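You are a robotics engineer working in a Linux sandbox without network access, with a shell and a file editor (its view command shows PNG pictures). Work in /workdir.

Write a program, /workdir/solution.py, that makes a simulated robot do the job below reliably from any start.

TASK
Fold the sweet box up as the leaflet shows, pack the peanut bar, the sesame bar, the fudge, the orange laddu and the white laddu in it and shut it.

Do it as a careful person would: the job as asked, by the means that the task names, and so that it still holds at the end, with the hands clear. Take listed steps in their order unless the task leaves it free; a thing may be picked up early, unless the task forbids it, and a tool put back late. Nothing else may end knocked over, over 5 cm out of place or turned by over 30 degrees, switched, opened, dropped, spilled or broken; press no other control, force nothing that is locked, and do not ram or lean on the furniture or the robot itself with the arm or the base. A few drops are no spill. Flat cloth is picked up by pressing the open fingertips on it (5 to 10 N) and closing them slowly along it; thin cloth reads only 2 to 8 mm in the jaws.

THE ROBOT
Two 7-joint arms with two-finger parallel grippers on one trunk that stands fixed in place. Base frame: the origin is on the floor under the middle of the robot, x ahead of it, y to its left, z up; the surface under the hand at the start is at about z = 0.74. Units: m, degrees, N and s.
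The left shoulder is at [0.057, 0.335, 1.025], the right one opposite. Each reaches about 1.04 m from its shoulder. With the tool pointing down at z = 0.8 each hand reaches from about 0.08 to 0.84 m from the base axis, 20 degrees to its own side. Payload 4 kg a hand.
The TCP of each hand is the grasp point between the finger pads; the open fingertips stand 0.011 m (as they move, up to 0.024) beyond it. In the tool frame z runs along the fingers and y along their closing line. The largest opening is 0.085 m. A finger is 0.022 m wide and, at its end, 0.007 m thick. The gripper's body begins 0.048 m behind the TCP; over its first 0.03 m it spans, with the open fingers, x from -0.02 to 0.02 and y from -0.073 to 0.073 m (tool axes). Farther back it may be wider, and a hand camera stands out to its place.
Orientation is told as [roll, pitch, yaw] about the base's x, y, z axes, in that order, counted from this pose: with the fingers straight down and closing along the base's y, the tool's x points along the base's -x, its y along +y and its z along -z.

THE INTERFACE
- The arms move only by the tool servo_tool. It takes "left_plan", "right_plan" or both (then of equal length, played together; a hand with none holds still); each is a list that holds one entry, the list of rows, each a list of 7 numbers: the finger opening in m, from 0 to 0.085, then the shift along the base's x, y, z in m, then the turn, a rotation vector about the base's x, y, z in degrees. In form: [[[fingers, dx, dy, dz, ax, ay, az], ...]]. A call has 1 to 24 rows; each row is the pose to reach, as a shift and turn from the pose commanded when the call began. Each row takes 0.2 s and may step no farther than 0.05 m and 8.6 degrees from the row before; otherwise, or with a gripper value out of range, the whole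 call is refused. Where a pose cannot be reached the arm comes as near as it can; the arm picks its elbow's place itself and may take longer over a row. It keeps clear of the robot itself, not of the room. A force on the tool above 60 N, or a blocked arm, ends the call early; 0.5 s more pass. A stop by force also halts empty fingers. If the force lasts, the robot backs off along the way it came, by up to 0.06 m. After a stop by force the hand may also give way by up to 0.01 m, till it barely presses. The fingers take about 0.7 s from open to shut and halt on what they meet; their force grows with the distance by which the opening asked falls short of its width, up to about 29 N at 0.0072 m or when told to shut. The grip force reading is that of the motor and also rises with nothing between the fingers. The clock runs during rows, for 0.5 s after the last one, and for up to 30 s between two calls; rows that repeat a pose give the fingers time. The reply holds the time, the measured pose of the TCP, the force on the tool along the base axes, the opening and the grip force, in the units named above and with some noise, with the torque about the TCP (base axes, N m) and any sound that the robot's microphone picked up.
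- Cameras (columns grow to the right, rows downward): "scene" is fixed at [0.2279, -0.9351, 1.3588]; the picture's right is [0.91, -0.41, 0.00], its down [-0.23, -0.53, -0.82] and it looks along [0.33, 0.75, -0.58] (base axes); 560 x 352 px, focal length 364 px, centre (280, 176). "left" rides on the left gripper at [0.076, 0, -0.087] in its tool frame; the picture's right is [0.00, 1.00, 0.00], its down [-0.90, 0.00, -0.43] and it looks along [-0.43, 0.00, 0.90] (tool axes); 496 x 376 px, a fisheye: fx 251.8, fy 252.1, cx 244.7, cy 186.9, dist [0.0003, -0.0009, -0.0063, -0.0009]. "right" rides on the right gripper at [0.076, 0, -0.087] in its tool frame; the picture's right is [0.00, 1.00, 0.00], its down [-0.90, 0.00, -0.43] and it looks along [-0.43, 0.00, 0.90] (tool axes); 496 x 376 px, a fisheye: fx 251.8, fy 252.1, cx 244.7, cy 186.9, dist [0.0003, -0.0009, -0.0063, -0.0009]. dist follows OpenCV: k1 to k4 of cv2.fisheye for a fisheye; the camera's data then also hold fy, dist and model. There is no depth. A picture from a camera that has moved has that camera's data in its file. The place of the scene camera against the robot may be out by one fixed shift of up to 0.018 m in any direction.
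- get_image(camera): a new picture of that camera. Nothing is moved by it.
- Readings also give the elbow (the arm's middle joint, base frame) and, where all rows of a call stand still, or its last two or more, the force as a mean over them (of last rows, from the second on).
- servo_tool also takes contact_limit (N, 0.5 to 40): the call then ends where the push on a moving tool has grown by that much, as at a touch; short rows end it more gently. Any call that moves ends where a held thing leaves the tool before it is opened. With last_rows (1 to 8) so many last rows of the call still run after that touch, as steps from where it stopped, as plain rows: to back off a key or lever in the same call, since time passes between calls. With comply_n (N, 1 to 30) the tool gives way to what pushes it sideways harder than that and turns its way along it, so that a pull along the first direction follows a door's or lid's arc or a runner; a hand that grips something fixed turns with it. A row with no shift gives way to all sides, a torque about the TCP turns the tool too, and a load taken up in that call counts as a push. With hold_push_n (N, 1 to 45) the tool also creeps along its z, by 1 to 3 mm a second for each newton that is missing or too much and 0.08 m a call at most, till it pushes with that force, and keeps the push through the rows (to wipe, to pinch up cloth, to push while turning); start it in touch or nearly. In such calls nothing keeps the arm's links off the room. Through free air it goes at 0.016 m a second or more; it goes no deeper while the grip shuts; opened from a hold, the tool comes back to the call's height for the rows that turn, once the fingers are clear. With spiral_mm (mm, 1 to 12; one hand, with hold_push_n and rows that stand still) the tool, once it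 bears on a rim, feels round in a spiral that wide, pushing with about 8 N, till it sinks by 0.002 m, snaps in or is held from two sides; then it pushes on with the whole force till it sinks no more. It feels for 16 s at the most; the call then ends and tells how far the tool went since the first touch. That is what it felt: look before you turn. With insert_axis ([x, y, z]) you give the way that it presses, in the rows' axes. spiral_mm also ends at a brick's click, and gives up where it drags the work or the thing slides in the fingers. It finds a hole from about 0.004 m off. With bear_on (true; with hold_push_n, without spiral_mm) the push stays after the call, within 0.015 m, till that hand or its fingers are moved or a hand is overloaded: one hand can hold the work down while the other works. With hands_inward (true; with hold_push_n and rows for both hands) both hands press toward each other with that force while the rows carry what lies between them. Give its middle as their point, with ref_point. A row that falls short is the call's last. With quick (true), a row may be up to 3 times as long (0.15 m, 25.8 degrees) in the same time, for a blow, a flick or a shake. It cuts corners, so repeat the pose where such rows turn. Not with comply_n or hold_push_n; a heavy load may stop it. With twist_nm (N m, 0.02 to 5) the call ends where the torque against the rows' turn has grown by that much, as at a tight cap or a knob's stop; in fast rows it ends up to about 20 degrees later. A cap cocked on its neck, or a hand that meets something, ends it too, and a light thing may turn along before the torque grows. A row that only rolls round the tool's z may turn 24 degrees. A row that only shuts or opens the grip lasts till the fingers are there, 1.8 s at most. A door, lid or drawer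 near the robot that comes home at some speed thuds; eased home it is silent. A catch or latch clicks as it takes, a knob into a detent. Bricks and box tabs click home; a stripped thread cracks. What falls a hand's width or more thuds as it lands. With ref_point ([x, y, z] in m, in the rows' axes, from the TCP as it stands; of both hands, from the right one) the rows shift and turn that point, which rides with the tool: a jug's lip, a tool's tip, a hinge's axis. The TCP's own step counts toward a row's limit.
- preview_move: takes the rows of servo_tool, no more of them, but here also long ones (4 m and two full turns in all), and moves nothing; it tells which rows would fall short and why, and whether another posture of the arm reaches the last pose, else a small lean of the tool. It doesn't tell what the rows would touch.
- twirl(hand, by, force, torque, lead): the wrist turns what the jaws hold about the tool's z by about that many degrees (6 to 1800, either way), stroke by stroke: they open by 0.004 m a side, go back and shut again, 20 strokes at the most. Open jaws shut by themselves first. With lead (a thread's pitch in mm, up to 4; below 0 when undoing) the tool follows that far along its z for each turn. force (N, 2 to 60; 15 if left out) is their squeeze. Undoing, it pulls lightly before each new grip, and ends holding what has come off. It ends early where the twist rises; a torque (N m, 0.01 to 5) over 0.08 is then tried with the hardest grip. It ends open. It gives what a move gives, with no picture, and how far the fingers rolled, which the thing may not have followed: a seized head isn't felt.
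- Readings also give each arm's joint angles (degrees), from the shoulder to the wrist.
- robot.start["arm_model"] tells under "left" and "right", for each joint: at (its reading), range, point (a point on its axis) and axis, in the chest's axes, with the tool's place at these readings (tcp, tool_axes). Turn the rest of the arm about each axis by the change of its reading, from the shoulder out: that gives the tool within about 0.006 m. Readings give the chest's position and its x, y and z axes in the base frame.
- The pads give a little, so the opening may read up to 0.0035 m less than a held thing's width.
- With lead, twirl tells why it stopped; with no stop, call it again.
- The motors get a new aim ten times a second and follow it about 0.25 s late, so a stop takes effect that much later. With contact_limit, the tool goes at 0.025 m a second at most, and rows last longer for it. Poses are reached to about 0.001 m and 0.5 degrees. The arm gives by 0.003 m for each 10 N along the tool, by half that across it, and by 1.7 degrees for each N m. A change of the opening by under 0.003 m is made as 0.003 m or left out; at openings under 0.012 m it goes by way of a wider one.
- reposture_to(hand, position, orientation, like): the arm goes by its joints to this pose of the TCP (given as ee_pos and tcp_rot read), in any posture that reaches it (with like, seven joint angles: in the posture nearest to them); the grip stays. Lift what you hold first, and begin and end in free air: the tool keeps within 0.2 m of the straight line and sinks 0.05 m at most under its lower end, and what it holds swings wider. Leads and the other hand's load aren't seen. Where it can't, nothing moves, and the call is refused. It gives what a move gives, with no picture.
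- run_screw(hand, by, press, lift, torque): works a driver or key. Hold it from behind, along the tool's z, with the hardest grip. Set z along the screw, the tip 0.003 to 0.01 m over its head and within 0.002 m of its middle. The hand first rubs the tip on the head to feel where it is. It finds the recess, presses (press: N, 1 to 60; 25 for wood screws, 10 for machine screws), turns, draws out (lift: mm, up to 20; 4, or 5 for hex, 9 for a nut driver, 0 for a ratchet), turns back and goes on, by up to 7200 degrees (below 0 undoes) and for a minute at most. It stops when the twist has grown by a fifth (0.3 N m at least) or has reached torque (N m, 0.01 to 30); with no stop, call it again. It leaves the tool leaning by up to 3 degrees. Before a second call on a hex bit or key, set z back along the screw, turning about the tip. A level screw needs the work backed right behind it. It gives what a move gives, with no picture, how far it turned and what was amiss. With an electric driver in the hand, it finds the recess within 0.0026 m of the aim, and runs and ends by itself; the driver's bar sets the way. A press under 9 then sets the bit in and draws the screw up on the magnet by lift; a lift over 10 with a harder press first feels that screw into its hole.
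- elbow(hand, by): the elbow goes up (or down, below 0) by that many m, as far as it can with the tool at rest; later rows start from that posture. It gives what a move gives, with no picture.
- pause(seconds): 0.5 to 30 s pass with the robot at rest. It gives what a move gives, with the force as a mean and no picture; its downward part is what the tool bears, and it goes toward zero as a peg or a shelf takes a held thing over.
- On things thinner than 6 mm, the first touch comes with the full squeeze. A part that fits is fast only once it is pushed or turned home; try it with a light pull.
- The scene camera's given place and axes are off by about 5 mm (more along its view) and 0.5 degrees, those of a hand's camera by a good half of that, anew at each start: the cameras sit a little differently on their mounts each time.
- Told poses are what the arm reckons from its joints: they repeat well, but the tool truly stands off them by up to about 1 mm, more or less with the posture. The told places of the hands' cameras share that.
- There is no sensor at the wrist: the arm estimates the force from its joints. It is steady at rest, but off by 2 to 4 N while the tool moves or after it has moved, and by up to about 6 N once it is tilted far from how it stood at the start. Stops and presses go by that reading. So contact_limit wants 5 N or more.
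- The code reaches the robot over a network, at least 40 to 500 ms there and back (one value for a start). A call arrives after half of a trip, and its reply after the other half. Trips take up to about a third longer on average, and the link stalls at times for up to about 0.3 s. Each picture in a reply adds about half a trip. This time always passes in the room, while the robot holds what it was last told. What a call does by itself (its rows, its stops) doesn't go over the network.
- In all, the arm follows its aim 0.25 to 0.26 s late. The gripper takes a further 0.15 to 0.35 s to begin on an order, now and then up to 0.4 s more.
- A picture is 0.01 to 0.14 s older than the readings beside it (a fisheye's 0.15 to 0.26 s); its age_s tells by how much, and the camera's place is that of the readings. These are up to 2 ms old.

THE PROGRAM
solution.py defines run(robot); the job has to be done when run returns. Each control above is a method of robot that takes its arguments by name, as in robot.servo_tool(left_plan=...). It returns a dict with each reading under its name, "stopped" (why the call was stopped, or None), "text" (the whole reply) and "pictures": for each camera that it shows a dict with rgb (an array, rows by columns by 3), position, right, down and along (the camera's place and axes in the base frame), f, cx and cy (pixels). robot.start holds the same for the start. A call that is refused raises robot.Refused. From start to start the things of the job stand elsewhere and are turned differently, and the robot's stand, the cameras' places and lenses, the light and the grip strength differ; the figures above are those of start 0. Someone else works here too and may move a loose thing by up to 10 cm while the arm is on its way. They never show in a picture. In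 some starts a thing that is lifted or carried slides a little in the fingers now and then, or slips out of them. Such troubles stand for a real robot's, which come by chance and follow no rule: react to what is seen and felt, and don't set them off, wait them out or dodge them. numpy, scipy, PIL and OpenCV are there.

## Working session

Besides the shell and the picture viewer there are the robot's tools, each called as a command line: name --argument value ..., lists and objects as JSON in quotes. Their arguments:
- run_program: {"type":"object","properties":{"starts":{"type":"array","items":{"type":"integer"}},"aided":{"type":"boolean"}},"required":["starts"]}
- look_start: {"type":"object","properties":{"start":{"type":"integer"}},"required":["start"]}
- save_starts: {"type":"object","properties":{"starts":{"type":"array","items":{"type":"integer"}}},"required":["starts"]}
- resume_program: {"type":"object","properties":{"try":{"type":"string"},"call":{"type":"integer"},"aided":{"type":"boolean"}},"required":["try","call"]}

Start 0 reads:
t: 0.0
left_ee_pos: [0.5553, 0.2913, 0.9829]
left_tcp_rot: [0.0, 0.0, -0.1]
left_contact_force: [0.0, 0.0, 0.0]
left_moment: [0.0, 0.0, 0.0]
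left_width: 0.0851
left_gripper_force: 0.1
left_joint angles: [-31.8, 50.6, -78.8, 79.2, 49.3, 88.3, 137.3]
left_elbow: [0.3271, 0.5082, 1.297]
right_ee_pos: [0.5089, -0.1912, 1.0178]
right_tcp_rot: [0.0, 0.0, 0.0]
right_contact_force: [0.0, 0.0, 0.0]
right_moment: [0.0, 0.0, 0.0]
right_width: 0.0851
right_gripper_force: 0.0
right_joint angles: [-13.2, 31.8, -51.0, 80.9, 24.6, 78.9, 141.8]
right_elbow: [0.27, -0.387, 1.385]
chest position: [-0.0001, -0.0, 1.0247]
chest axes: [[1.0, 0.0, 0.0], [0.0, 1.0, 0.0], [0.0, 0.0, 1.0]]
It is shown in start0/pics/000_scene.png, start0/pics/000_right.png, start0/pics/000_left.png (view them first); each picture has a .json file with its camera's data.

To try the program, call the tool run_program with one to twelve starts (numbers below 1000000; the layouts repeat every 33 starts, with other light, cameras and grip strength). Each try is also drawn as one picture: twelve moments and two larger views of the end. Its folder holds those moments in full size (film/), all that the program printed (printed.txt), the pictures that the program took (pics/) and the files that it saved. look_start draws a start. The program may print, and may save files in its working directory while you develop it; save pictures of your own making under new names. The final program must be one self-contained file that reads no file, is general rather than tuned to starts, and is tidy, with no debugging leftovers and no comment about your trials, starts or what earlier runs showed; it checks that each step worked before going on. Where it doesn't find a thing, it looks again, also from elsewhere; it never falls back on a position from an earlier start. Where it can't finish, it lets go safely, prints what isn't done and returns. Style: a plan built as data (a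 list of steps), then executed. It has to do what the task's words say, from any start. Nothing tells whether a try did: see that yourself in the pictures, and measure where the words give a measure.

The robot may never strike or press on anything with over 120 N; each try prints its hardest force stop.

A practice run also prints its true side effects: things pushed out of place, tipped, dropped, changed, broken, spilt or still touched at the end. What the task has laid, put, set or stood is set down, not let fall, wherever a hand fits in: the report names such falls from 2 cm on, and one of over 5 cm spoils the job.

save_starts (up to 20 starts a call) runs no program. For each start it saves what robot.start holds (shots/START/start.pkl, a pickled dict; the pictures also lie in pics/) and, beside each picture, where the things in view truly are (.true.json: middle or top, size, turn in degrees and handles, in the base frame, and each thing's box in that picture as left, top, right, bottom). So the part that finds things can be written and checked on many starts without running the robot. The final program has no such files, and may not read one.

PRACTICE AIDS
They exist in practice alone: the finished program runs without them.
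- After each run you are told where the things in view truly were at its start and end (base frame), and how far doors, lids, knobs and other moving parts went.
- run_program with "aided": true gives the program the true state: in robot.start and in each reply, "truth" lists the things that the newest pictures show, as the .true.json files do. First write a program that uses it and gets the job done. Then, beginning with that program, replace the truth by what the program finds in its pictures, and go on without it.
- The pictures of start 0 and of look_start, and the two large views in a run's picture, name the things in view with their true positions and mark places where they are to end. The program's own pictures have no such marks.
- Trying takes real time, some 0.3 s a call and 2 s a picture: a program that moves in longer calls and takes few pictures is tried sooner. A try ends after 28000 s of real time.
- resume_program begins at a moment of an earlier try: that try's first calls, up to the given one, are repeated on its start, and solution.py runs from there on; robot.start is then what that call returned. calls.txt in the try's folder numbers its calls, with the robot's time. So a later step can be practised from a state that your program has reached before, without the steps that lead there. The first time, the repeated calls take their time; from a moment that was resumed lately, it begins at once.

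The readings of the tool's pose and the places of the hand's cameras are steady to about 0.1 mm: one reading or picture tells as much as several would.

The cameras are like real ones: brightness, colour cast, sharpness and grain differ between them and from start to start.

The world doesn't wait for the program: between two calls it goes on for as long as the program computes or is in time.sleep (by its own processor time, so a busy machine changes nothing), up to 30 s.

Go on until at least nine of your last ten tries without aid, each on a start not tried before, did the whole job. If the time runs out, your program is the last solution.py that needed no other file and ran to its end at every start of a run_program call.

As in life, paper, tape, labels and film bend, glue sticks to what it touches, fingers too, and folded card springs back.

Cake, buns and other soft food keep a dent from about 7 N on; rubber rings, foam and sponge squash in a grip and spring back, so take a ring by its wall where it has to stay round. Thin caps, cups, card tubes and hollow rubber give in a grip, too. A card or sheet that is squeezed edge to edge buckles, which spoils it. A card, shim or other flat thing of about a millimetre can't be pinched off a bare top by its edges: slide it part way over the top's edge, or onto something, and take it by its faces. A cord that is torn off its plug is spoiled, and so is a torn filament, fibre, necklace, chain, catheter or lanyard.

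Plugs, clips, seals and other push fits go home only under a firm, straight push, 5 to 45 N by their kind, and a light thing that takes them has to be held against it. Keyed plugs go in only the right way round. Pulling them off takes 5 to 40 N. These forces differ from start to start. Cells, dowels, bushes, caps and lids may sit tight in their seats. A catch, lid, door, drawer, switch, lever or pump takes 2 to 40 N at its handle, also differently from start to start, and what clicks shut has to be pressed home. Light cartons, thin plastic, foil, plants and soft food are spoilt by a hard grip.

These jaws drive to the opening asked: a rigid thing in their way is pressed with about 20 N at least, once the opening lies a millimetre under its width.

```bash
cd /workdir; ls -laR . | head -50; cat start0/pics/*.json; nproc; python3 -c "import sys; print(sys.version)"; pip list 2>/dev/null | head -60
```

```text
.:
total 16
drwxr-xr-x  4 agent agent 4096 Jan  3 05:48 .
drwxr-xr-x 22 root  root  4096 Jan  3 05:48 ..
drwxr-xr-x  2 agent agent 4096 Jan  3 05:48 pics
drwxr-xr-x  3 agent agent 4096 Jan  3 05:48 start0

./pics:
total 8
drwxr-xr-x 2 agent agent 4096 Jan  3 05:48 .
drwxr-xr-x 4 agent agent 4096 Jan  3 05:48 ..

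./start0:
total 12
drwxr-xr-x 3 agent agent 4096 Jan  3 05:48 .
drwxr-xr-x 4 agent agent 4096 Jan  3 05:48 ..
drwxr-xr-x 2 agent agent 4096 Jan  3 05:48 pics

./start0/pics:
total 892
drwxr-xr-x 2 agent agent   4096 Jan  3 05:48 .
drwxr-xr-x 3 agent agent   4096 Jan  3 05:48 ..
-rw-r--r-- 1 agent agent    272 Jan  1  1970 000_left.json
-rw-r--r-- 1 agent agent 256561 Jan  1  1970 000_left.png
-rw-r--r-- 1 agent agent    276 Jan  1  1970 000_right.json
-rw-r--r-- 1 agent agent 299415 Jan  1  1970 000_right.png
-rw-r--r-- 1 agent agent    196 Jan  1  1970 000_scene.json
-rw-r--r-- 1 agent agent 328129 Jan  1  1970 000_scene.png
{"position": [0.4782, 0.2902, 1.0696], "right": [0.0015, 1.0, -0.0009], "down": [0.9024, -0.001, 0.431], "along": [0.431, -0.0014, -0.9024], "f": 251.8, "cx": 244.7, "cy": 186.9, "fy": 252.1, "dist": [0.0003, -0.0009, -0.0063, -0.0009], "model": "fisheye", "age_s": 0.202}{"position": [0.4322, -0.1903, 1.1051], "right": [0.0005, 1.0, -0.0005], "down": [0.9025, -0.0003, 0.4309], "along": [0.4309, -0.0006, -0.9025], "f": 251.8, "cx": 244.7, "cy": 186.9, "fy": 252.1, "dist": [0.0003, -0.0009, -0.0063, -0.0009], "model": "fisheye", "age_s": 0.168}{"position": [0.2279, -0.9351, 1.3588], "right": [0.9133, -0.4073, 0.0], "down": [-0.235, -0.527, -0.8167], "along": [0.3327, 0.7459, -0.577], "f": 364.4, "cx": 280.0, "cy": 176.0, "age_s": 0.039}2
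3.13.15 (main, Aug  5 2026, 12:25:43) [GCC 15.3.0]
```

View /workdir/start0/pics/000_scene.png

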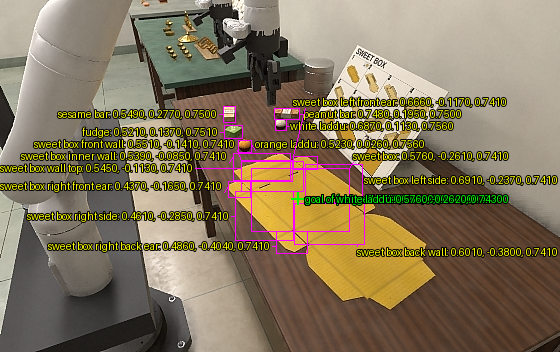

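View /workdir/start0/pics/000_right.png

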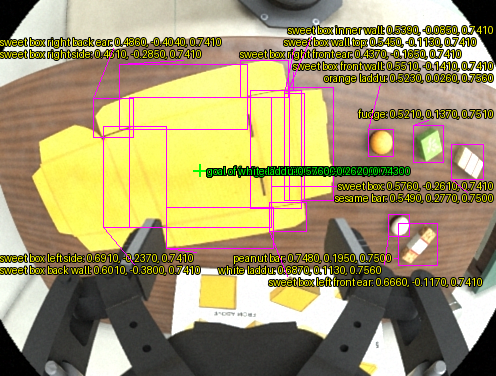

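View /workdir/start0/pics/000_left.png

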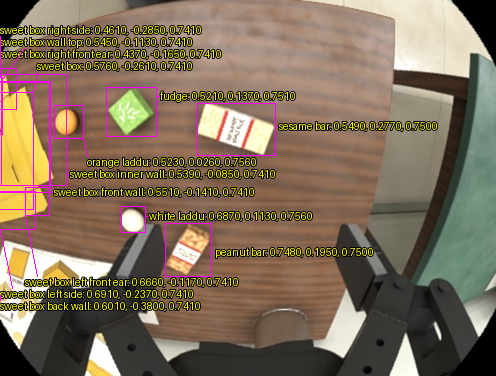

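save_starts --starts '[0,1,2,3,4,5,6,7,8,9,10,11,12,13,14,15,16,17,18,19]'

```text
shots/0: start.pkl, pics/000_scene.true.json, pics/000_right.true.json, pics/000_left.true.json
shots/1: start.pkl, pics/000_scene.true.json, pics/000_right.true.json, pics/000_left.true.json
shots/2: start.pkl, pics/000_scene.true.json, pics/000_right.true.json, pics/000_left.true.json
shots/3: start.pkl, pics/000_scene.true.json, pics/000_right.true.json, pics/000_left.true.json
shots/4: start.pkl, pics/000_scene.true.json, pics/000_right.true.json, pics/000_left.true.json
shots/5: start.pkl, pics/000_scene.true.json, pics/000_right.true.json, pics/000_left.true.json
shots/6: start.pkl, pics/000_scene.true.json, pics/000_right.true.json, pics/000_left.true.json
shots/7: start.pkl, pics/000_scene.true.json, pics/000_right.true.json, pics/000_left.true.json
shots/8: start.pkl, pics/000_scene.true.json, pics/000_right.true.json, pics/000_left.true.json
shots/9: start.pkl, pics/000_scene.true.json, pics/000_right.true.json, pics/000_left.true.json
shots/10: start.pkl, pics/000_scene.true.json, pics/000_right.true.json, pics/000_left.true.json
shots/11: start.pkl, pics/000_scene.true.json, pics/000_right.true.json, pics/000_left.true.json
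shots/12: start.pkl, pics/000_scene.true.json, pics/000_right.true.json, pics/000_left.true.json
shots/13: start.pkl, pics/000_scene.true.json, pics/000_right.true.json, pics/000_left.true.json
shots/14: start.pkl, pics/000_scene.true.json, pics/000_right.true.json, pics/000_left.true.json
shots/15: start.pkl, pics/000_scene.true.json, pics/000_right.true.json, pics/000_left.true.json
shots/16: start.pkl, pics/000_scene.true.json, pics/000_right.true.json, pics/000_left.true.json
shots/17: start.pkl, pics/000_scene.true.json, pics/000_right.true.json, pics/000_left.true.json
shots/18: start.pkl, pics/000_scene.true.json, pics/000_right.true.json, pics/000_left.true.json
shots/19: start.pkl, pics/000_scene.true.json, pics/000_right.true.json, pics/000_left.true.json
```

```bash
cd /workdir; ls -R shots | head -30; cat shots/0/pics/*scene*.true.json; python3 -c "import numpy, scipy, cv2, PIL; print(numpy.__version__, scipy.__version__, cv2.__version__)"; python3 -c "import mujoco"; python3 -c "import matplotlib"; free -g
```

```text
shots:
0
1
10
11
12
13
14
15
16
17
18
19
2
3
4
5
6
7
8
9

shots/0:
pics
start.pkl

shots/0/pics:
000_left.json
000_left.png
000_left.true.json
{"time_s": 0.0, "things": [{"name": "sweet box", "centre": [0.576, -0.261, 0.741], "size": [0.183, 0.193, 0.003], "yaw": -168.0, "tilt": 0, "foot_top_z": [0.74, 0.743], "box": [251, 168, 349, 231]}, {"name": "peanut bar", "centre": [0.748, 0.195, 0.75], "size": [0.04, 0.09, 0.02], "yaw": -121.0, "tilt": 0, "foot_top_z": [0.74, 0.759], "box": [274, 108, 299, 119]}, {"name": "sweet box inside", "top": [0.576, -0.262, 0.743], "size": [0.156, 0.156], "yaw": -168.0}, {"name": "sesame bar", "centre": [0.549, 0.277, 0.75], "size": [0.04, 0.09, 0.02], "yaw": 161.0, "tilt": 0, "foot_top_z": [0.74, 0.759], "box":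 [223, 106, 235, 122]}, {"name": "fudge", "centre": [0.521, 0.137, 0.751], "size": [0.044, 0.044, 0.022], "yaw": 123.0, "tilt": 0, "foot_top_z": [0.74, 0.762], "box": [224, 125, 242, 138]}, {"name": "orange laddu", "centre": [0.523, 0.026, 0.756], "size": [0.041, 0.041, 0.033], "yaw": -5.0, "tilt": 0, "foot_top_z": [0.74, 0.773], "box": [238, 140, 251, 152]}, {"name": "white laddu", "centre": [0.687, 0.113, 0.756], "size": [0.041, 0.041, 0.033], "yaw": 163.0, "tilt": 0, "foot_top_z": [0.74, 0.773], "box": [275, 119, 286, 130]}, {"name": "sweet box front wall", "centre": [0.551, -0.141, 0.741], "moves": "turns", "axis": [0.98, 0.2, 0.0], "pivot": [0.556, -0.166, 0.741], "now": -0.0, "shut_open": [90.0, 0.0], "box": [241, 161, 303, 191]}, {"name": "sweet box right front ear", "centre": [0.437, -0.165, 0.741], "handles": [[0.436, -0.142, 0.741]], "moves": "turns", "axis": [0.98, 0.2, 0.0], "pivot": [0.442, -0.194, 0.741], "now": -0.0, "shut_open": [90.0, 0.0], "box": [228, 181, 250, 197]}, {"name": "sweet box wall top", "centre": [0.545, -0.113, 0.741], "moves": "turns", "axis": [0.98, 0.2, 0.0], "pivot": [0.546, -0.116, 0.741], "now": -0.0, "shut_open": [90.0, 0.0], "box": [241, 160, 292, 181]}, {"name": "sweet box right side", "centre": [0.461, -0.285, 0.741], "moves": "turns", "axis": [-0.2, 0.98, 0.0], "pivot": [0.487, -0.279, 0.741], "now": 0.0, "shut_open": [90.0, 0.0], "box": [235, 191, 293, 240]}, {"name": "sweet box inner wall", "centre": [0.539, -0.085, 0.741], "handles": [[0.536, -0.068, 0.741]], "moves": "turns", "axis": [0.98, 0.2, 0.0], "pivot": [0.545, -0.11, 0.741], "now": 0.0, "shut_open": [90.0, 0.0], "box": [233, 153, 290, 180]}, {"name": "sweet box left front ear", "centre": [0.666, -0.117, 0.741], "handles": [[0.651, -0.097, 0.741]], "moves": "turns", "axis":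 [0.98, 0.2, 0.0], "pivot": [0.672, -0.145, 0.741], "now": -0.0, "shut_open": [90.0, 0.0], "box": [293, 156, 317, 169]}, {"name": "sweet box left side", "centre": [0.691, -0.237, 0.741], "moves": "turns", "axis": [0.2, -0.98, 0.0], "pivot": [0.666, -0.242, 0.741], "now": 0.0, "shut_open": [90.0, 0.0], "box": [305, 164, 362, 202]}, {"name": "sweet box back wall", "centre": [0.601, -0.38, 0.741], "moves": "turns", "axis": [-0.98, -0.2, 0.0], "pivot": [0.596, -0.355, 0.741], "now": -0.0, "shut_open": [90.0, 0.0], "box": [294, 203, 364, 244]}, {"name": "sweet box right back ear", "centre": [0.486, -0.404, 0.741], "handles": [[0.495, -0.424, 0.741]], "moves": "turns", "axis": [-0.98, -0.2, 0.0], "pivot": [0.48, -0.376, 0.741], "now": 0.0, "shut_open": [90.0, 0.0], "box": [276, 231, 307, 253]}]}2.3.5 1.16.1 4.12.0
               total        used        free      shared  buff/cache   available
Mem:               3           0           3           0           0           3
Swap:              0           0           0Traceback (most recent call last):
  File "<string>", line 1, in <module>
    import matplotlib
ModuleNotFoundError: No module named 'matplotlib'
```

save_starts --starts '[20,21,22,23,24,25,26,27,28,29,30,31,32]'

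```text
shots/20: start.pkl, pics/000_scene.true.json, pics/000_right.true.json, pics/000_left.true.json
shots/21: start.pkl, pics/000_scene.true.json, pics/000_right.true.json, pics/000_left.true.json
shots/22: start.pkl, pics/000_scene.true.json, pics/000_right.true.json, pics/000_left.true.json
shots/23: start.pkl, pics/000_scene.true.json, pics/000_right.true.json, pics/000_left.true.json
shots/24: start.pkl, pics/000_scene.true.json, pics/000_right.true.json, pics/000_left.true.json
shots/25: start.pkl, pics/000_scene.true.json, pics/000_right.true.json, pics/000_left.true.json
shots/26: start.pkl, pics/000_scene.true.json, pics/000_right.true.json, pics/000_left.true.json
shots/27: start.pkl, pics/000_scene.true.json, pics/000_right.true.json, pics/000_left.true.json
shots/28: start.pkl, pics/000_scene.true.json, pics/000_right.true.json, pics/000_left.true.json
shots/29: start.pkl, pics/000_scene.true.json, pics/000_right.true.json, pics/000_left.true.json
shots/30: start.pkl, pics/000_scene.true.json, pics/000_right.true.json, pics/000_left.true.json
shots/31: start.pkl, pics/000_scene.true.json, pics/000_right.true.json, pics/000_left.true.json
shots/32: start.pkl, pics/000_scene.true.json, pics/000_right.true.json, pics/000_left.true.json
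```

```bash
cd /workdir; mkdir -p tmp; python3 - <<'E'
from PIL import Image
import numpy as np
for c in ['scene','right','left']:
    im=Image.open(f'shots/0/pics/000_{c}.png'); im.resize((im.width*3,im.height*3),Image.LANCZOS).save(f'tmp/s0_{c}.png')
ims=[Image.open(f'shots/{i}/pics/000_scene.png') for i in range(1,13)]
W,H=ims[0].size
M=Image.new('RGB',(W*3,H*4))
for i,im in enumerate(ims): M.paste(im,((i%3)*W,(i//3)*H))
M.save('tmp/m.png')
E
python3 - <<'E'
import pickle, json, glob
import numpy as np
P={}
for i in range(33):
    T={}
    for f in glob.glob(f'/workdir/shots/{i}/pics/*.true.json'):
        for t in json.load(open(f))['things']: T[t['name']]=t
    b=T['sweet box']; a=np.radians(b['yaw']); R=np.array([[np.cos(a),-np.sin(a),0],[np.sin(a),np.cos(a),0],[0,0,1]])
    c=np.array(b['centre'])
    print(i,b['centre'],(b['yaw'])%360-180,b['size'], [ (T[n]['centre'][:2]) for n in ['peanut bar','sesame bar','fudge','orange laddu','white laddu'] if n in T], [n for n in T if not n.startswith('sweet box') and n not in ['peanut bar','sesame bar','fudge','orange laddu','white laddu']])
    for n,t in T.items():
        if 'moves' in t:
            P.setdefault(n,[]).append(np.r_[R.T@(np.array(t['centre'])-c),R.T@(np.array(t['pivot'])-c),R.T@np.array(t['axis']), R.T@(np.array(t['handles'][0])-c) if 'handles' in t else [0,0,0], t['shut_open']])
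np.set_printoptions(precision=4,suppress=True,linewidth=200)
for n,v in P.items(): print(n,len(v),np.mean(v,0))
E
```

```text
0 [0.576, -0.261, 0.741] 12.0 [0.183, 0.193, 0.003] [[0.748, 0.195], [0.549, 0.277], [0.521, 0.137], [0.523, 0.026], [0.687, 0.113]] []
1 [0.596, -0.326, 0.741] -8.0 [0.183, 0.193, 0.003] [[0.62, 0.061], [0.528, 0.067], [0.634, 0.146], [0.517, 0.189], [0.756, 0.044]] []
2 [0.699, 0.042, 0.741] -34.0 [0.183, 0.193, 0.003] [[0.701, 0.398], [0.572, 0.317], [0.706, 0.286], [0.493, -0.027], [0.469, 0.102]] []
3 [0.57, -0.239, 0.741] -8.0 [0.183, 0.193, 0.003] [[0.498, 0.151], [0.698, 0.043], [0.813, -0.026], [0.601, 0.072], [0.5, 0.028]] []
4 [0.665, -0.069, 0.741] -22.0 [0.183, 0.193, 0.003] [[0.685, 0.198], [0.669, 0.347], [0.535, 0.15], [0.59, 0.221], [0.777, 0.311]] []
5 [0.588, -0.304, 0.741] -10.0 [0.183, 0.193, 0.003] [[0.503, 0.052], [0.746, -0.006], [0.604, -0.009], [0.623, 0.128], [0.846, 0.07]] []
6 [0.632, -0.28, 0.741] -14.0 [0.183, 0.193, 0.003] [[0.779, 0.12], [0.544, 0.156], [0.58, -0.016], [0.454, -0.078], [0.71, 0.001]] []
7 [0.617, -0.252, 0.741] -10.0 [0.183, 0.193, 0.003] [[0.711, 0.009], [0.574, 0.138], [0.498, 0.004], [0.581, 0.048], [0.461, 0.141]] []
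8 [0.621, -0.279, 0.741] 15.0 [0.183, 0.193, 0.003] [[0.556, 0.202], [0.851, 0.179], [0.542, 0.027], [0.658, 0.17], [0.707, 0.003]] []
9 [0.543, -0.111, 0.741] -23.0 [0.183, 0.193, 0.003] [[0.653, 0.105], [0.664, 0.295], [0.434, 0.195], [0.549, 0.164], [0.552, 0.249]] []
10 [0.51, -0.29, 0.741] -12.0 [0.183, 0.193, 0.003] [[0.495, 0.019], [0.512, 0.112], [0.699, 0.222], [0.516, 0.235], [0.629, 0.105]] []
11 [0.61, -0.193, 0.741] -33.0 [0.183, 0.193, 0.003] [[0.835, 0.095], [0.545, 0.177], [0.545, 0.054], [0.63, 0.093], [0.724, 0.192]] []
12 [0.61, -0.121, 0.741] 14.0 [0.183, 0.193, 0.003] [[0.764, 0.16], [0.612, 0.336], [0.662, 0.15], [0.57, 0.168], [0.795, 0.31]] []
13 [0.7, -0.206, 0.741] -21.0 [0.183, 0.193, 0.003] [[0.737, 0.055], [0.658, 0.149], [0.598, 0.008], [0.742, 0.242], [0.516, -0.055]] []
14 [0.555, -0.199, 0.741] -14.0 [0.183, 0.193, 0.003] [[0.788, 0.193], [0.486, 0.15], [0.663, 0.147], [0.654, 0.063], [0.575, 0.159]] []
15 [0.565, -0.124, 0.741] -13.0 [0.183, 0.193, 0.003] [[0.622, 0.189], [0.734, 0.282], [0.511, 0.165], [0.751, 0.032], [0.734, 0.182]] []
16 [0.584, -0.238, 0.741] 36.0 [0.183, 0.193, 0.003] [[0.792, -0.013], [0.66, 0.057], [0.623, 0.208], [0.506, 0.028], [0.497, 0.117]] []
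17 [0.568, -0.217, 0.741] 21.0 [0.183, 0.193, 0.003] [[0.634, 0.286], [0.444, 0.019], [0.55, 0.127], [0.57, 0.056], [0.436, 0.195]] []
18 [0.576, -0.185, 0.741] -22.0 [0.183, 0.193, 0.003] [[0.544, 0.265], [0.643, 0.257], [0.513, 0.134], [0.766, 0.126], [0.67, 0.107]] []
19 [0.613, -0.16, 0.741] -1.0 [0.183, 0.193, 0.003] [[0.688, 0.139], [0.655, 0.297], [0.493, 0.278], [0.519, 0.138], [0.795, 0.105]] []
20 [0.599, -0.271, 0.741] -10.0 [0.183, 0.193, 0.003] [[0.577, 0.024], [0.807, -0.012], [0.459, 0.102], [0.705, -0.027], [0.427, -0.076]] []
21 [0.594, -0.14, 0.741] -49.0 [0.183, 0.193, 0.003] [[0.78, 0.169], [0.502, 0.25], [0.434, 0.093], [0.594, 0.306], [0.585, 0.12]] []
22 [0.602, -0.109, 0.741] 15.0 [0.183, 0.193, 0.003] [[0.631, 0.142], [0.72, 0.31], [0.504, 0.187], [0.538, 0.31], [0.434, 0.142]] []
23 [0.66, -0.255, 0.741] -28.0 [0.183, 0.193, 0.003] [[0.747, 0.037], [0.76, 0.195], [0.532, -0.028], [0.657, 0.158], [0.66, 0.021]] []
24 [0.647, -0.104, 0.741] 27.0 [0.183, 0.193, 0.003] [[0.57, 0.208], [0.524, 0.118], [0.552, 0.305], [0.721, 0.168], [0.681, 0.273]] []
25 [0.649, -0.227, 0.741] 0.0 [0.183, 0.193, 0.003] [[0.791, 0.273], [0.796, 0.085], [0.968, 0.068], [0.728, 0.105], [0.714, 0.24]] []
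26 [0.584, -0.167, 0.741] 2.0 [0.183, 0.193, 0.003] [[0.784, 0.134], [0.768, 0.013], [0.479, 0.092], [0.628, 0.31], [0.589, 0.217]] []
27 [0.573, -0.265, 0.741] -1.0 [0.183, 0.193, 0.003] [[0.648, 0.063], [0.775, -0.005], [0.547, 0.063], [0.558, 0.239], [0.826, 0.159]] []
28 [0.578, -0.043, 0.741] 5.0 [0.183, 0.193, 0.003] [[0.718, 0.148], [0.894, 0.159], [0.773, 0.291], [0.611, 0.351], [0.564, 0.218]] []
29 [0.639, -0.202, 0.741] 7.0 [0.183, 0.193, 0.003] [[0.682, 0.074], [0.591, 0.171], [0.844, 0.193], [0.502, 0.168], [0.678, 0.278]] []
30 [0.605, -0.137, 0.741] 4.0 [0.183, 0.193, 0.003] [[0.722, 0.238], [0.848, 0.177], [0.585, 0.223], [0.558, 0.139], [0.678, 0.141]] []
31 [0.657, -0.264, 0.741] -1.0 [0.183, 0.193, 0.003] [[0.668, 0.03], [0.742, 0.245], [0.563, 0.061], [0.81, 0.063], [0.695, 0.156]] []
32 [0.631, -0.218, 0.741] -35.0 [0.183, 0.193, 0.003] [[0.682, 0.175], [0.551, 0.331], [0.634, 0.043], [0.548, 0.127], [0.737, 0.086]] []
sweet box front wall 30 [ 0.0003 -0.1223  0.      0.0002 -0.0966  0.     -0.9995 -0.0011  0.      0.      0.      0.     90.      0.    ]
sweet box right front ear 31 [ 0.1173 -0.1223  0.      0.1179 -0.093   0.     -0.9998 -0.0011  0.      0.113  -0.145   0.     90.      0.    ]
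sweet box wall top 26 [ 0.0003 -0.1511  0.      0.0003 -0.1476  0.     -0.9995 -0.0009  0.      0.      0.      0.     90.      0.    ]
sweet box right side 33 [ 0.1172  0.0003  0.      0.0915  0.0001  0.      0.001  -0.9999  0.      0.      0.      0.     90.      0.    ]
sweet box inner wall 25 [ 0.0004 -0.1795  0.      0.0003 -0.1543  0.     -0.9997 -0.0012  0.      0.0003 -0.1967  0.     90.      0.    ]
sweet box left front ear 12 [-0.1168 -0.1227  0.     -0.1174 -0.0935  0.     -0.9997 -0.0008  0.     -0.1062 -0.1454  0.     90.      0.    ]
sweet box left side 24 [-0.1173 -0.0001  0.     -0.0916 -0.0001  0.     -0.0005  0.9993  0.      0.      0.      0.     90.      0.    ]
sweet box back wall 32 [-0.0003  0.1222  0.     -0.0002  0.0967  0.      0.9999  0.0007  0.      0.      0.      0.     90.      0.    ]
sweet box right back ear 33 [ 0.1167  0.122   0.      0.1175  0.0934  0.      0.9999  0.001   0.      0.1125  0.1439  0.     90.      0.    ]
sweet box lid 13 [-0.0003  0.2392  0.     -0.0002  0.1475  0.      1.0013 -0.0001  0.      0.      0.      0.     90.      0.    ]
sweet box right lid wing 19 [ 0.1068  0.2429  0.      0.0868  0.2395  0.      0.0003 -1.0001  0.      0.1216  0.2546  0.     90.      0.    ]
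sweet box lid flap 4 [-0.001   0.3518  0.     -0.0009  0.3305  0.      1.0037  0.0023  0.     -0.0013  0.3653  0.     90.      0.    ]
sweet box left lid wing 3 [-0.1071  0.243   0.     -0.0869  0.2396  0.      0.0011  1.0015  0.     -0.1217  0.2542  0.     90.      0.    ]
sweet box left back ear 8 [-0.1176  0.1217  0.     -0.1183  0.0929  0.      1.0013  0.0017  0.     -0.1072  0.1434  0.     90.      0.    ]
```

View /workdir/tmp/s0_scene.png

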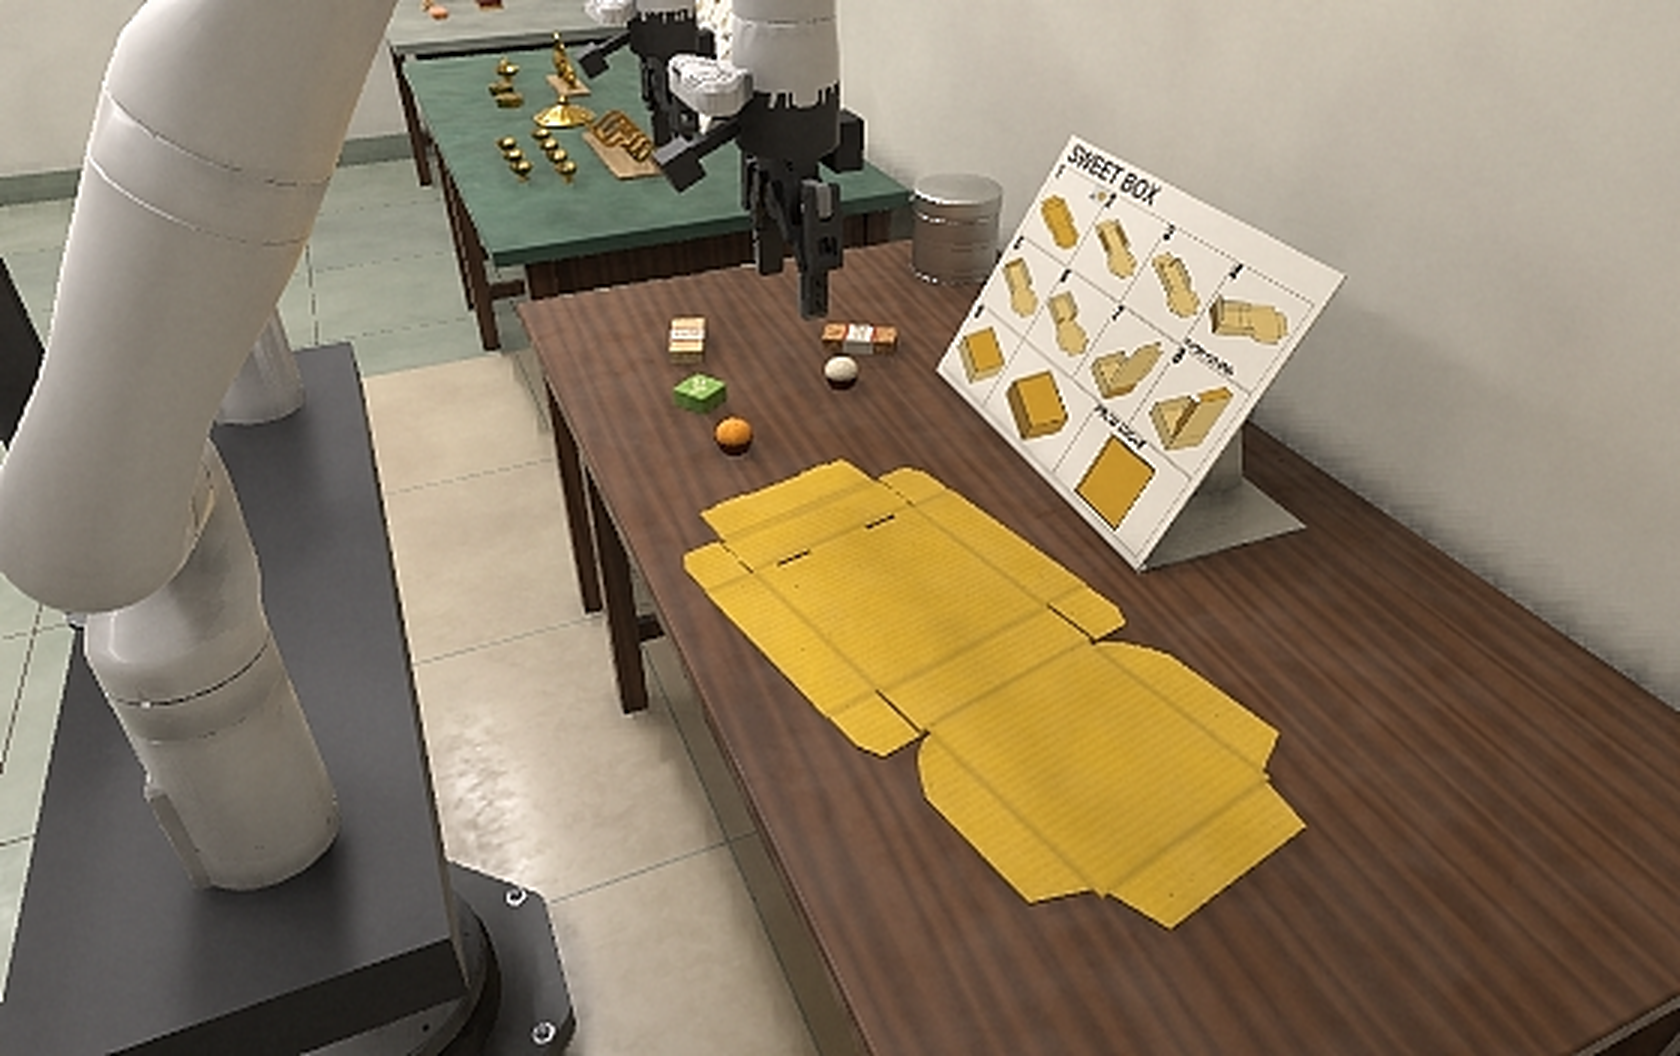

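View /workdir/tmp/s0_right.png

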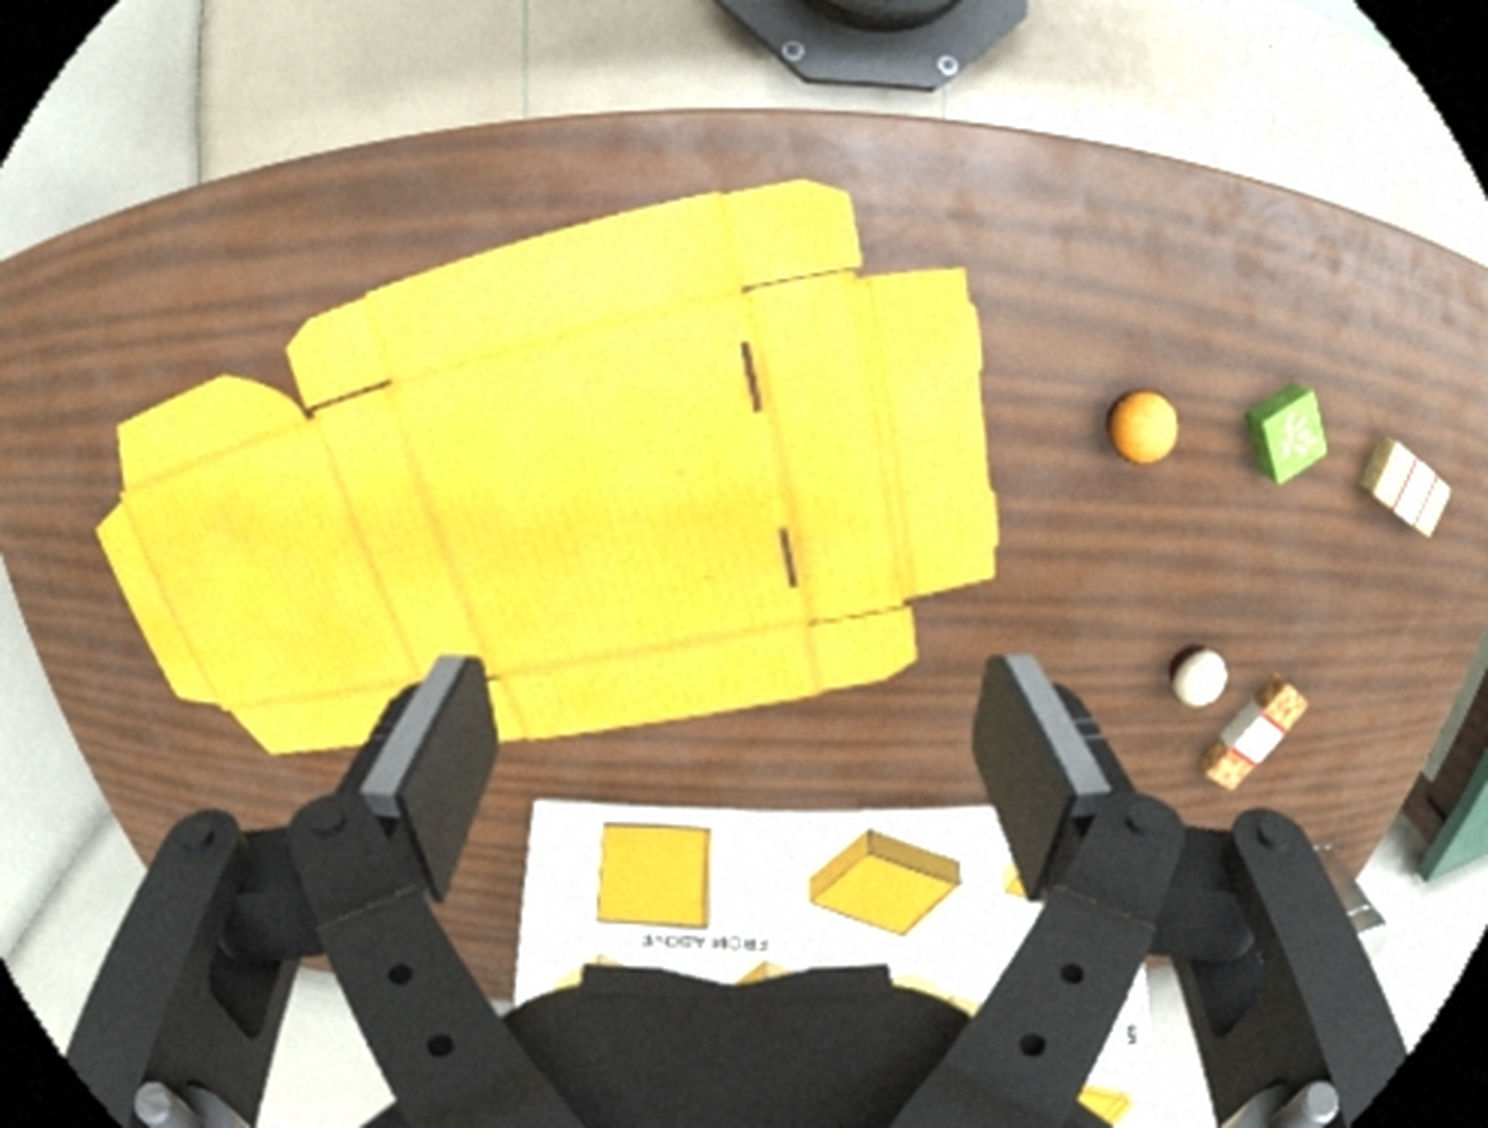

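View /workdir/tmp/m.png

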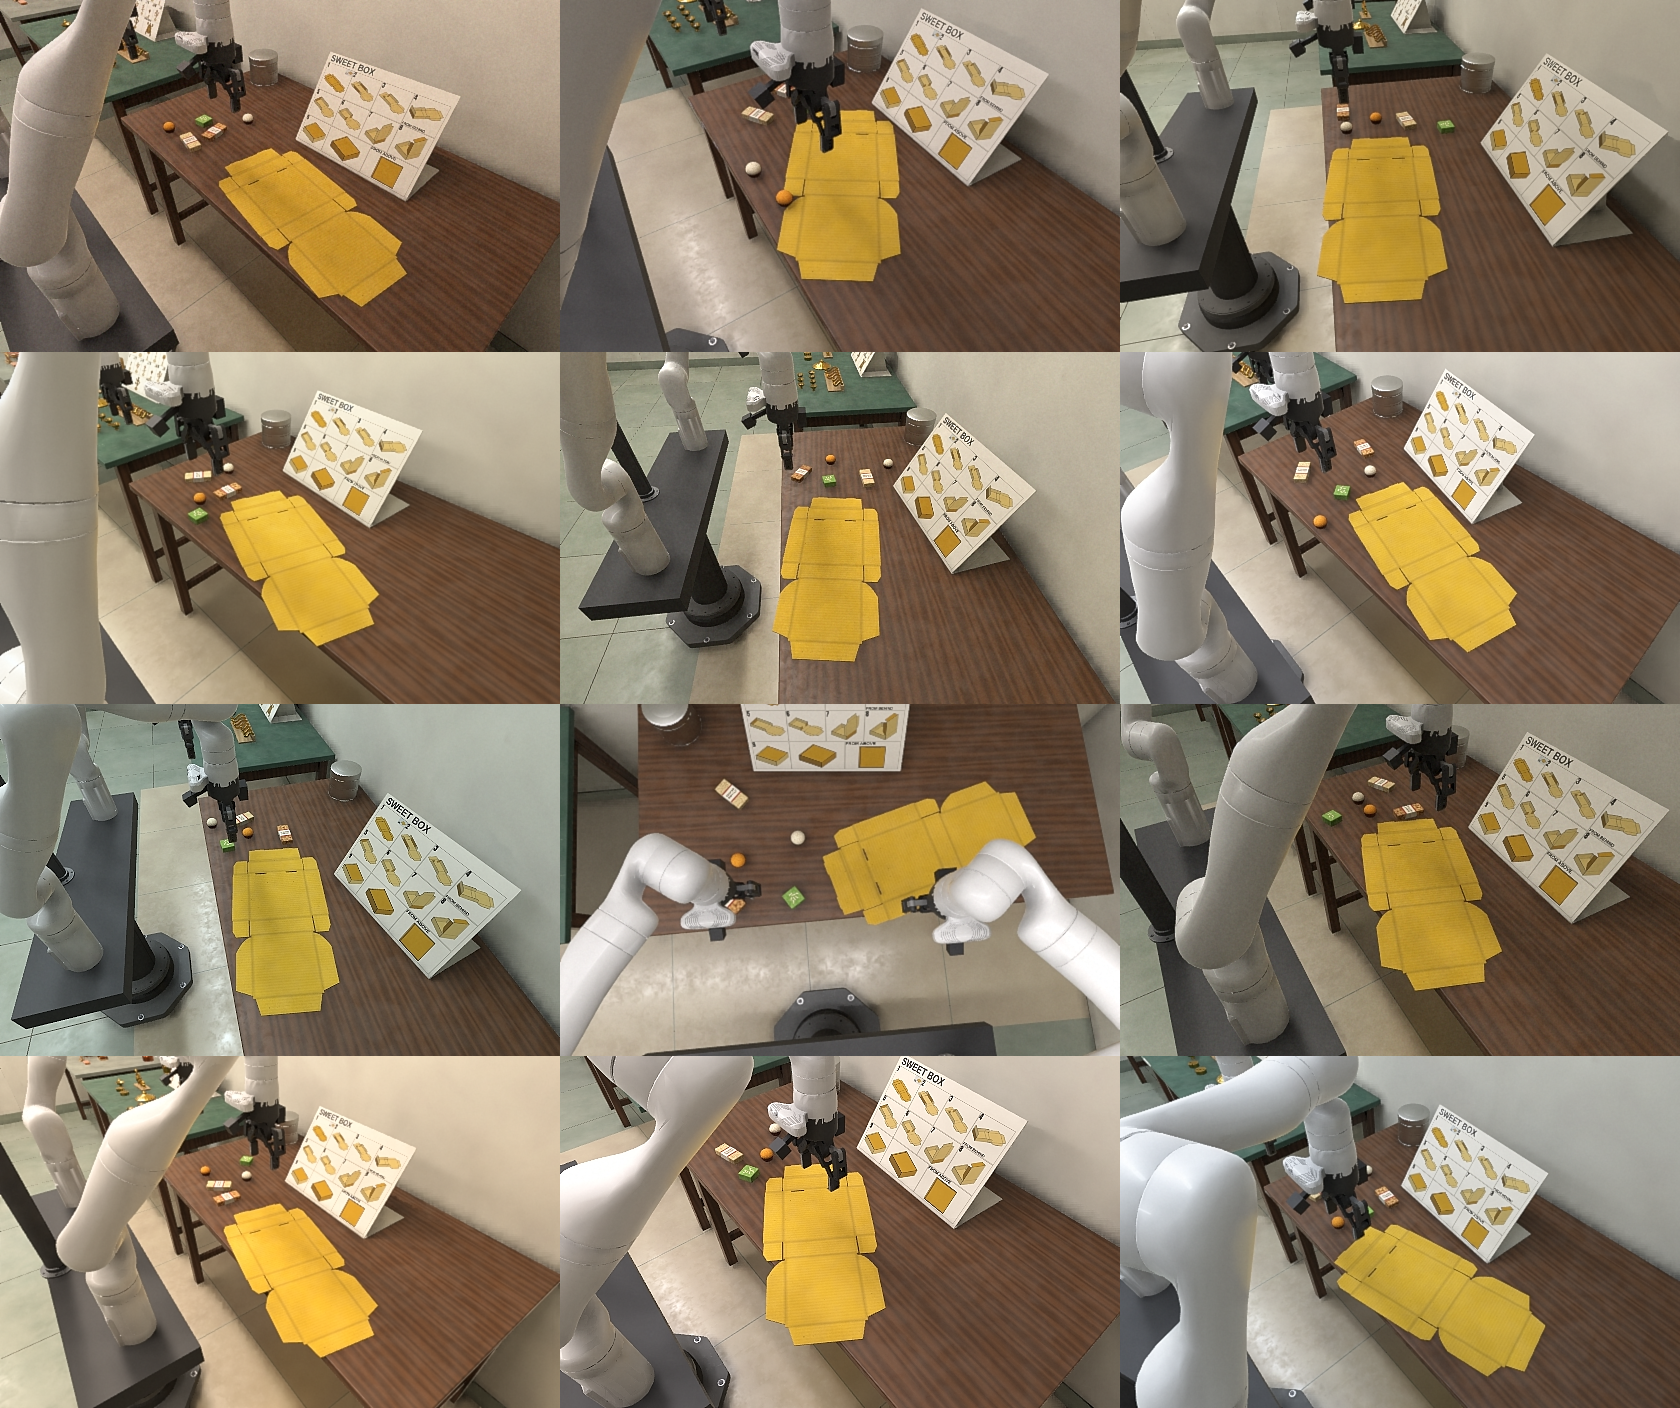

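```bash
cd /workdir; cat > lib0.py <<'E'
import numpy as np, cv2, pickle
from scipy.spatial.transform import Rotation as Rot, Slerp
R0=np.diag([-1.,1,-1])
def ray(p,uv):
    uv=np.atleast_2d(np.array(uv,float))
    x=(uv[:,0]-p['cx'])/p['f']; y=(uv[:,1]-p['cy'])/p.get('fy',p['f'])
    if p.get('model')=='fisheye':
        rd=np.hypot(x,y)+1e-12; th=rd.copy(); k=p['dist']
        for _ in range(8): th=rd/(1+k[0]*th**2+k[1]*th**4+k[2]*th**6+k[3]*th**8)
        d=np.c_[x/rd*np.sin(th),y/rd*np.sin(th),np.cos(th)]
    else: d=np.c_[x,y,np.ones_like(x)]
    d=d@np.array([p['right'],p['down'],p['along']])
    return d/np.linalg.norm(d,axis=1,keepdims=True)
def onplane(p,uv,z):
    d=ray(p,uv); o=np.array(p['position']); return o+d*((z-o[2])/d[:,2])[:,None]
def proj(p,X):
    X=np.array(X,float); c=(X-np.array(p['position']))@np.array([p['right'],p['down'],p['along']]).T
    if p.get('model')=='fisheye':
        r=np.hypot(c[...,0],c[...,1])+1e-12; th=np.arctan2(r,c[...,2]); k=p['dist']
        s=th*(1+k[0]*th**2+k[1]*th**4+k[2]*th**6+k[3]*th**8)/r
    else: s=1/c[...,2]
    return np.stack([c[...,0]*s*p['f']+p['cx'],c[...,1]*s*p.get('fy',p['f'])+p['cy']],-1)
E
python3 - <<'E'
from lib0 import *
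s=pickle.load(open('shots/0/start.pkl','rb'))
p=s['pictures']['scene']
print(onplane(p,[[937/3,372/3],[1140/3,570/3],[1305/3,527/3],[518/3,303/3],[870/3,1050/3],[1250/3,420/3],[955/3,280/3]],0.74))
for z in [0.9,0.95,0.98,1.0]: print(onplane(p,[[1073/3,135/3],[1346/3,275/3]],z))
E
```

```text
[[ 0.82898137  0.11979896  0.74      ]
 [ 0.8120418  -0.31070253  0.74      ]
 [ 1.00255666 -0.31964892  0.74      ]
 [ 0.39747454  0.53935843  0.74      ]
 [ 0.38503704 -0.62595875  0.74      ]
 [ 1.09871208 -0.13066429  0.74      ]
 [ 0.98944065  0.36435298  0.74      ]]
[[ 1.21841162  0.43861674  0.9       ]
 [ 1.18551152 -0.13177781  0.9       ]]
[[ 1.11046572  0.28890916  0.95      ]
 [ 1.08115107 -0.21932382  0.95      ]]
[[ 1.04569818  0.19908462  0.98      ]
 [ 1.0185348  -0.27185143  0.98      ]]
[[ 1.00251981  0.13920158  1.        ]
 [ 0.97679061 -0.30686983  1.        ]]
```

```bash
cd /workdir; cat > solution.py <<'E'
import numpy as np, pickle
from scipy.spatial.transform import Rotation as Rot
R0=np.diag([-1.,1,-1])
def run(robot):
    st={'r':robot.start}
    print([m for m in dir(robot) if not m.startswith('_')])
    def pose(h):
        r=st['r']; return np.array(r[h+'_ee_pos']),Rot.from_euler('xyz',r[h+'_tcp_rot'],degrees=True).as_matrix()@R0
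    def move(h,p,R,w):
        p0,Ra=pose(h); rv=Rot.from_matrix(R@Ra.T).as_rotvec(degrees=True); d=p-p0
        n=int(max(np.linalg.norm(d)/0.04,np.linalg.norm(rv)/8))+1
        rows=[[w,*(d*(i+1)/n),*(rv*(i+1)/n)] for i in range(n)]
        st['r']=robot.servo_tool(**{h+'_plan':[[list(map(float,x)) for x in rows]]})
        print(st['r']['text'], list(st['r'].keys()), list(st['r']['pictures']))
    out=[]
    for y in (-0.15,-0.35,-0.55):
        move('right',np.array([0.68,y,0.98]),R0,0.085)
        robot.pause(seconds=0.5)
        r=robot.get_image(camera='right'); out.append(r)
    print(r.keys(), r['text'], r.get('truth'))
    n=np.array([-0.84,0,0.55]); u=np.array([0.55,0,0.84]); c=np.array([0.905,-0.09,0.87])
    R=Rot.from_euler('y',-45,degrees=True).as_matrix()@R0
    for v,y in [(0.05,-0.14),(0.05,-0.0),(0.05,0.14),(-0.04,0.14),(-0.04,0),(-0.04,-0.14)]:
        cam=c+u*v+[0,y,0]+n*0.17
        move('right',cam-R@[0.076,0,-0.087],R,0.085)
        robot.pause(seconds=0.5)
        out.append(robot.get_image(camera='right'))
    pickle.dump(out,open('out.pkl','wb'))
E
```

```text
(no output)
```

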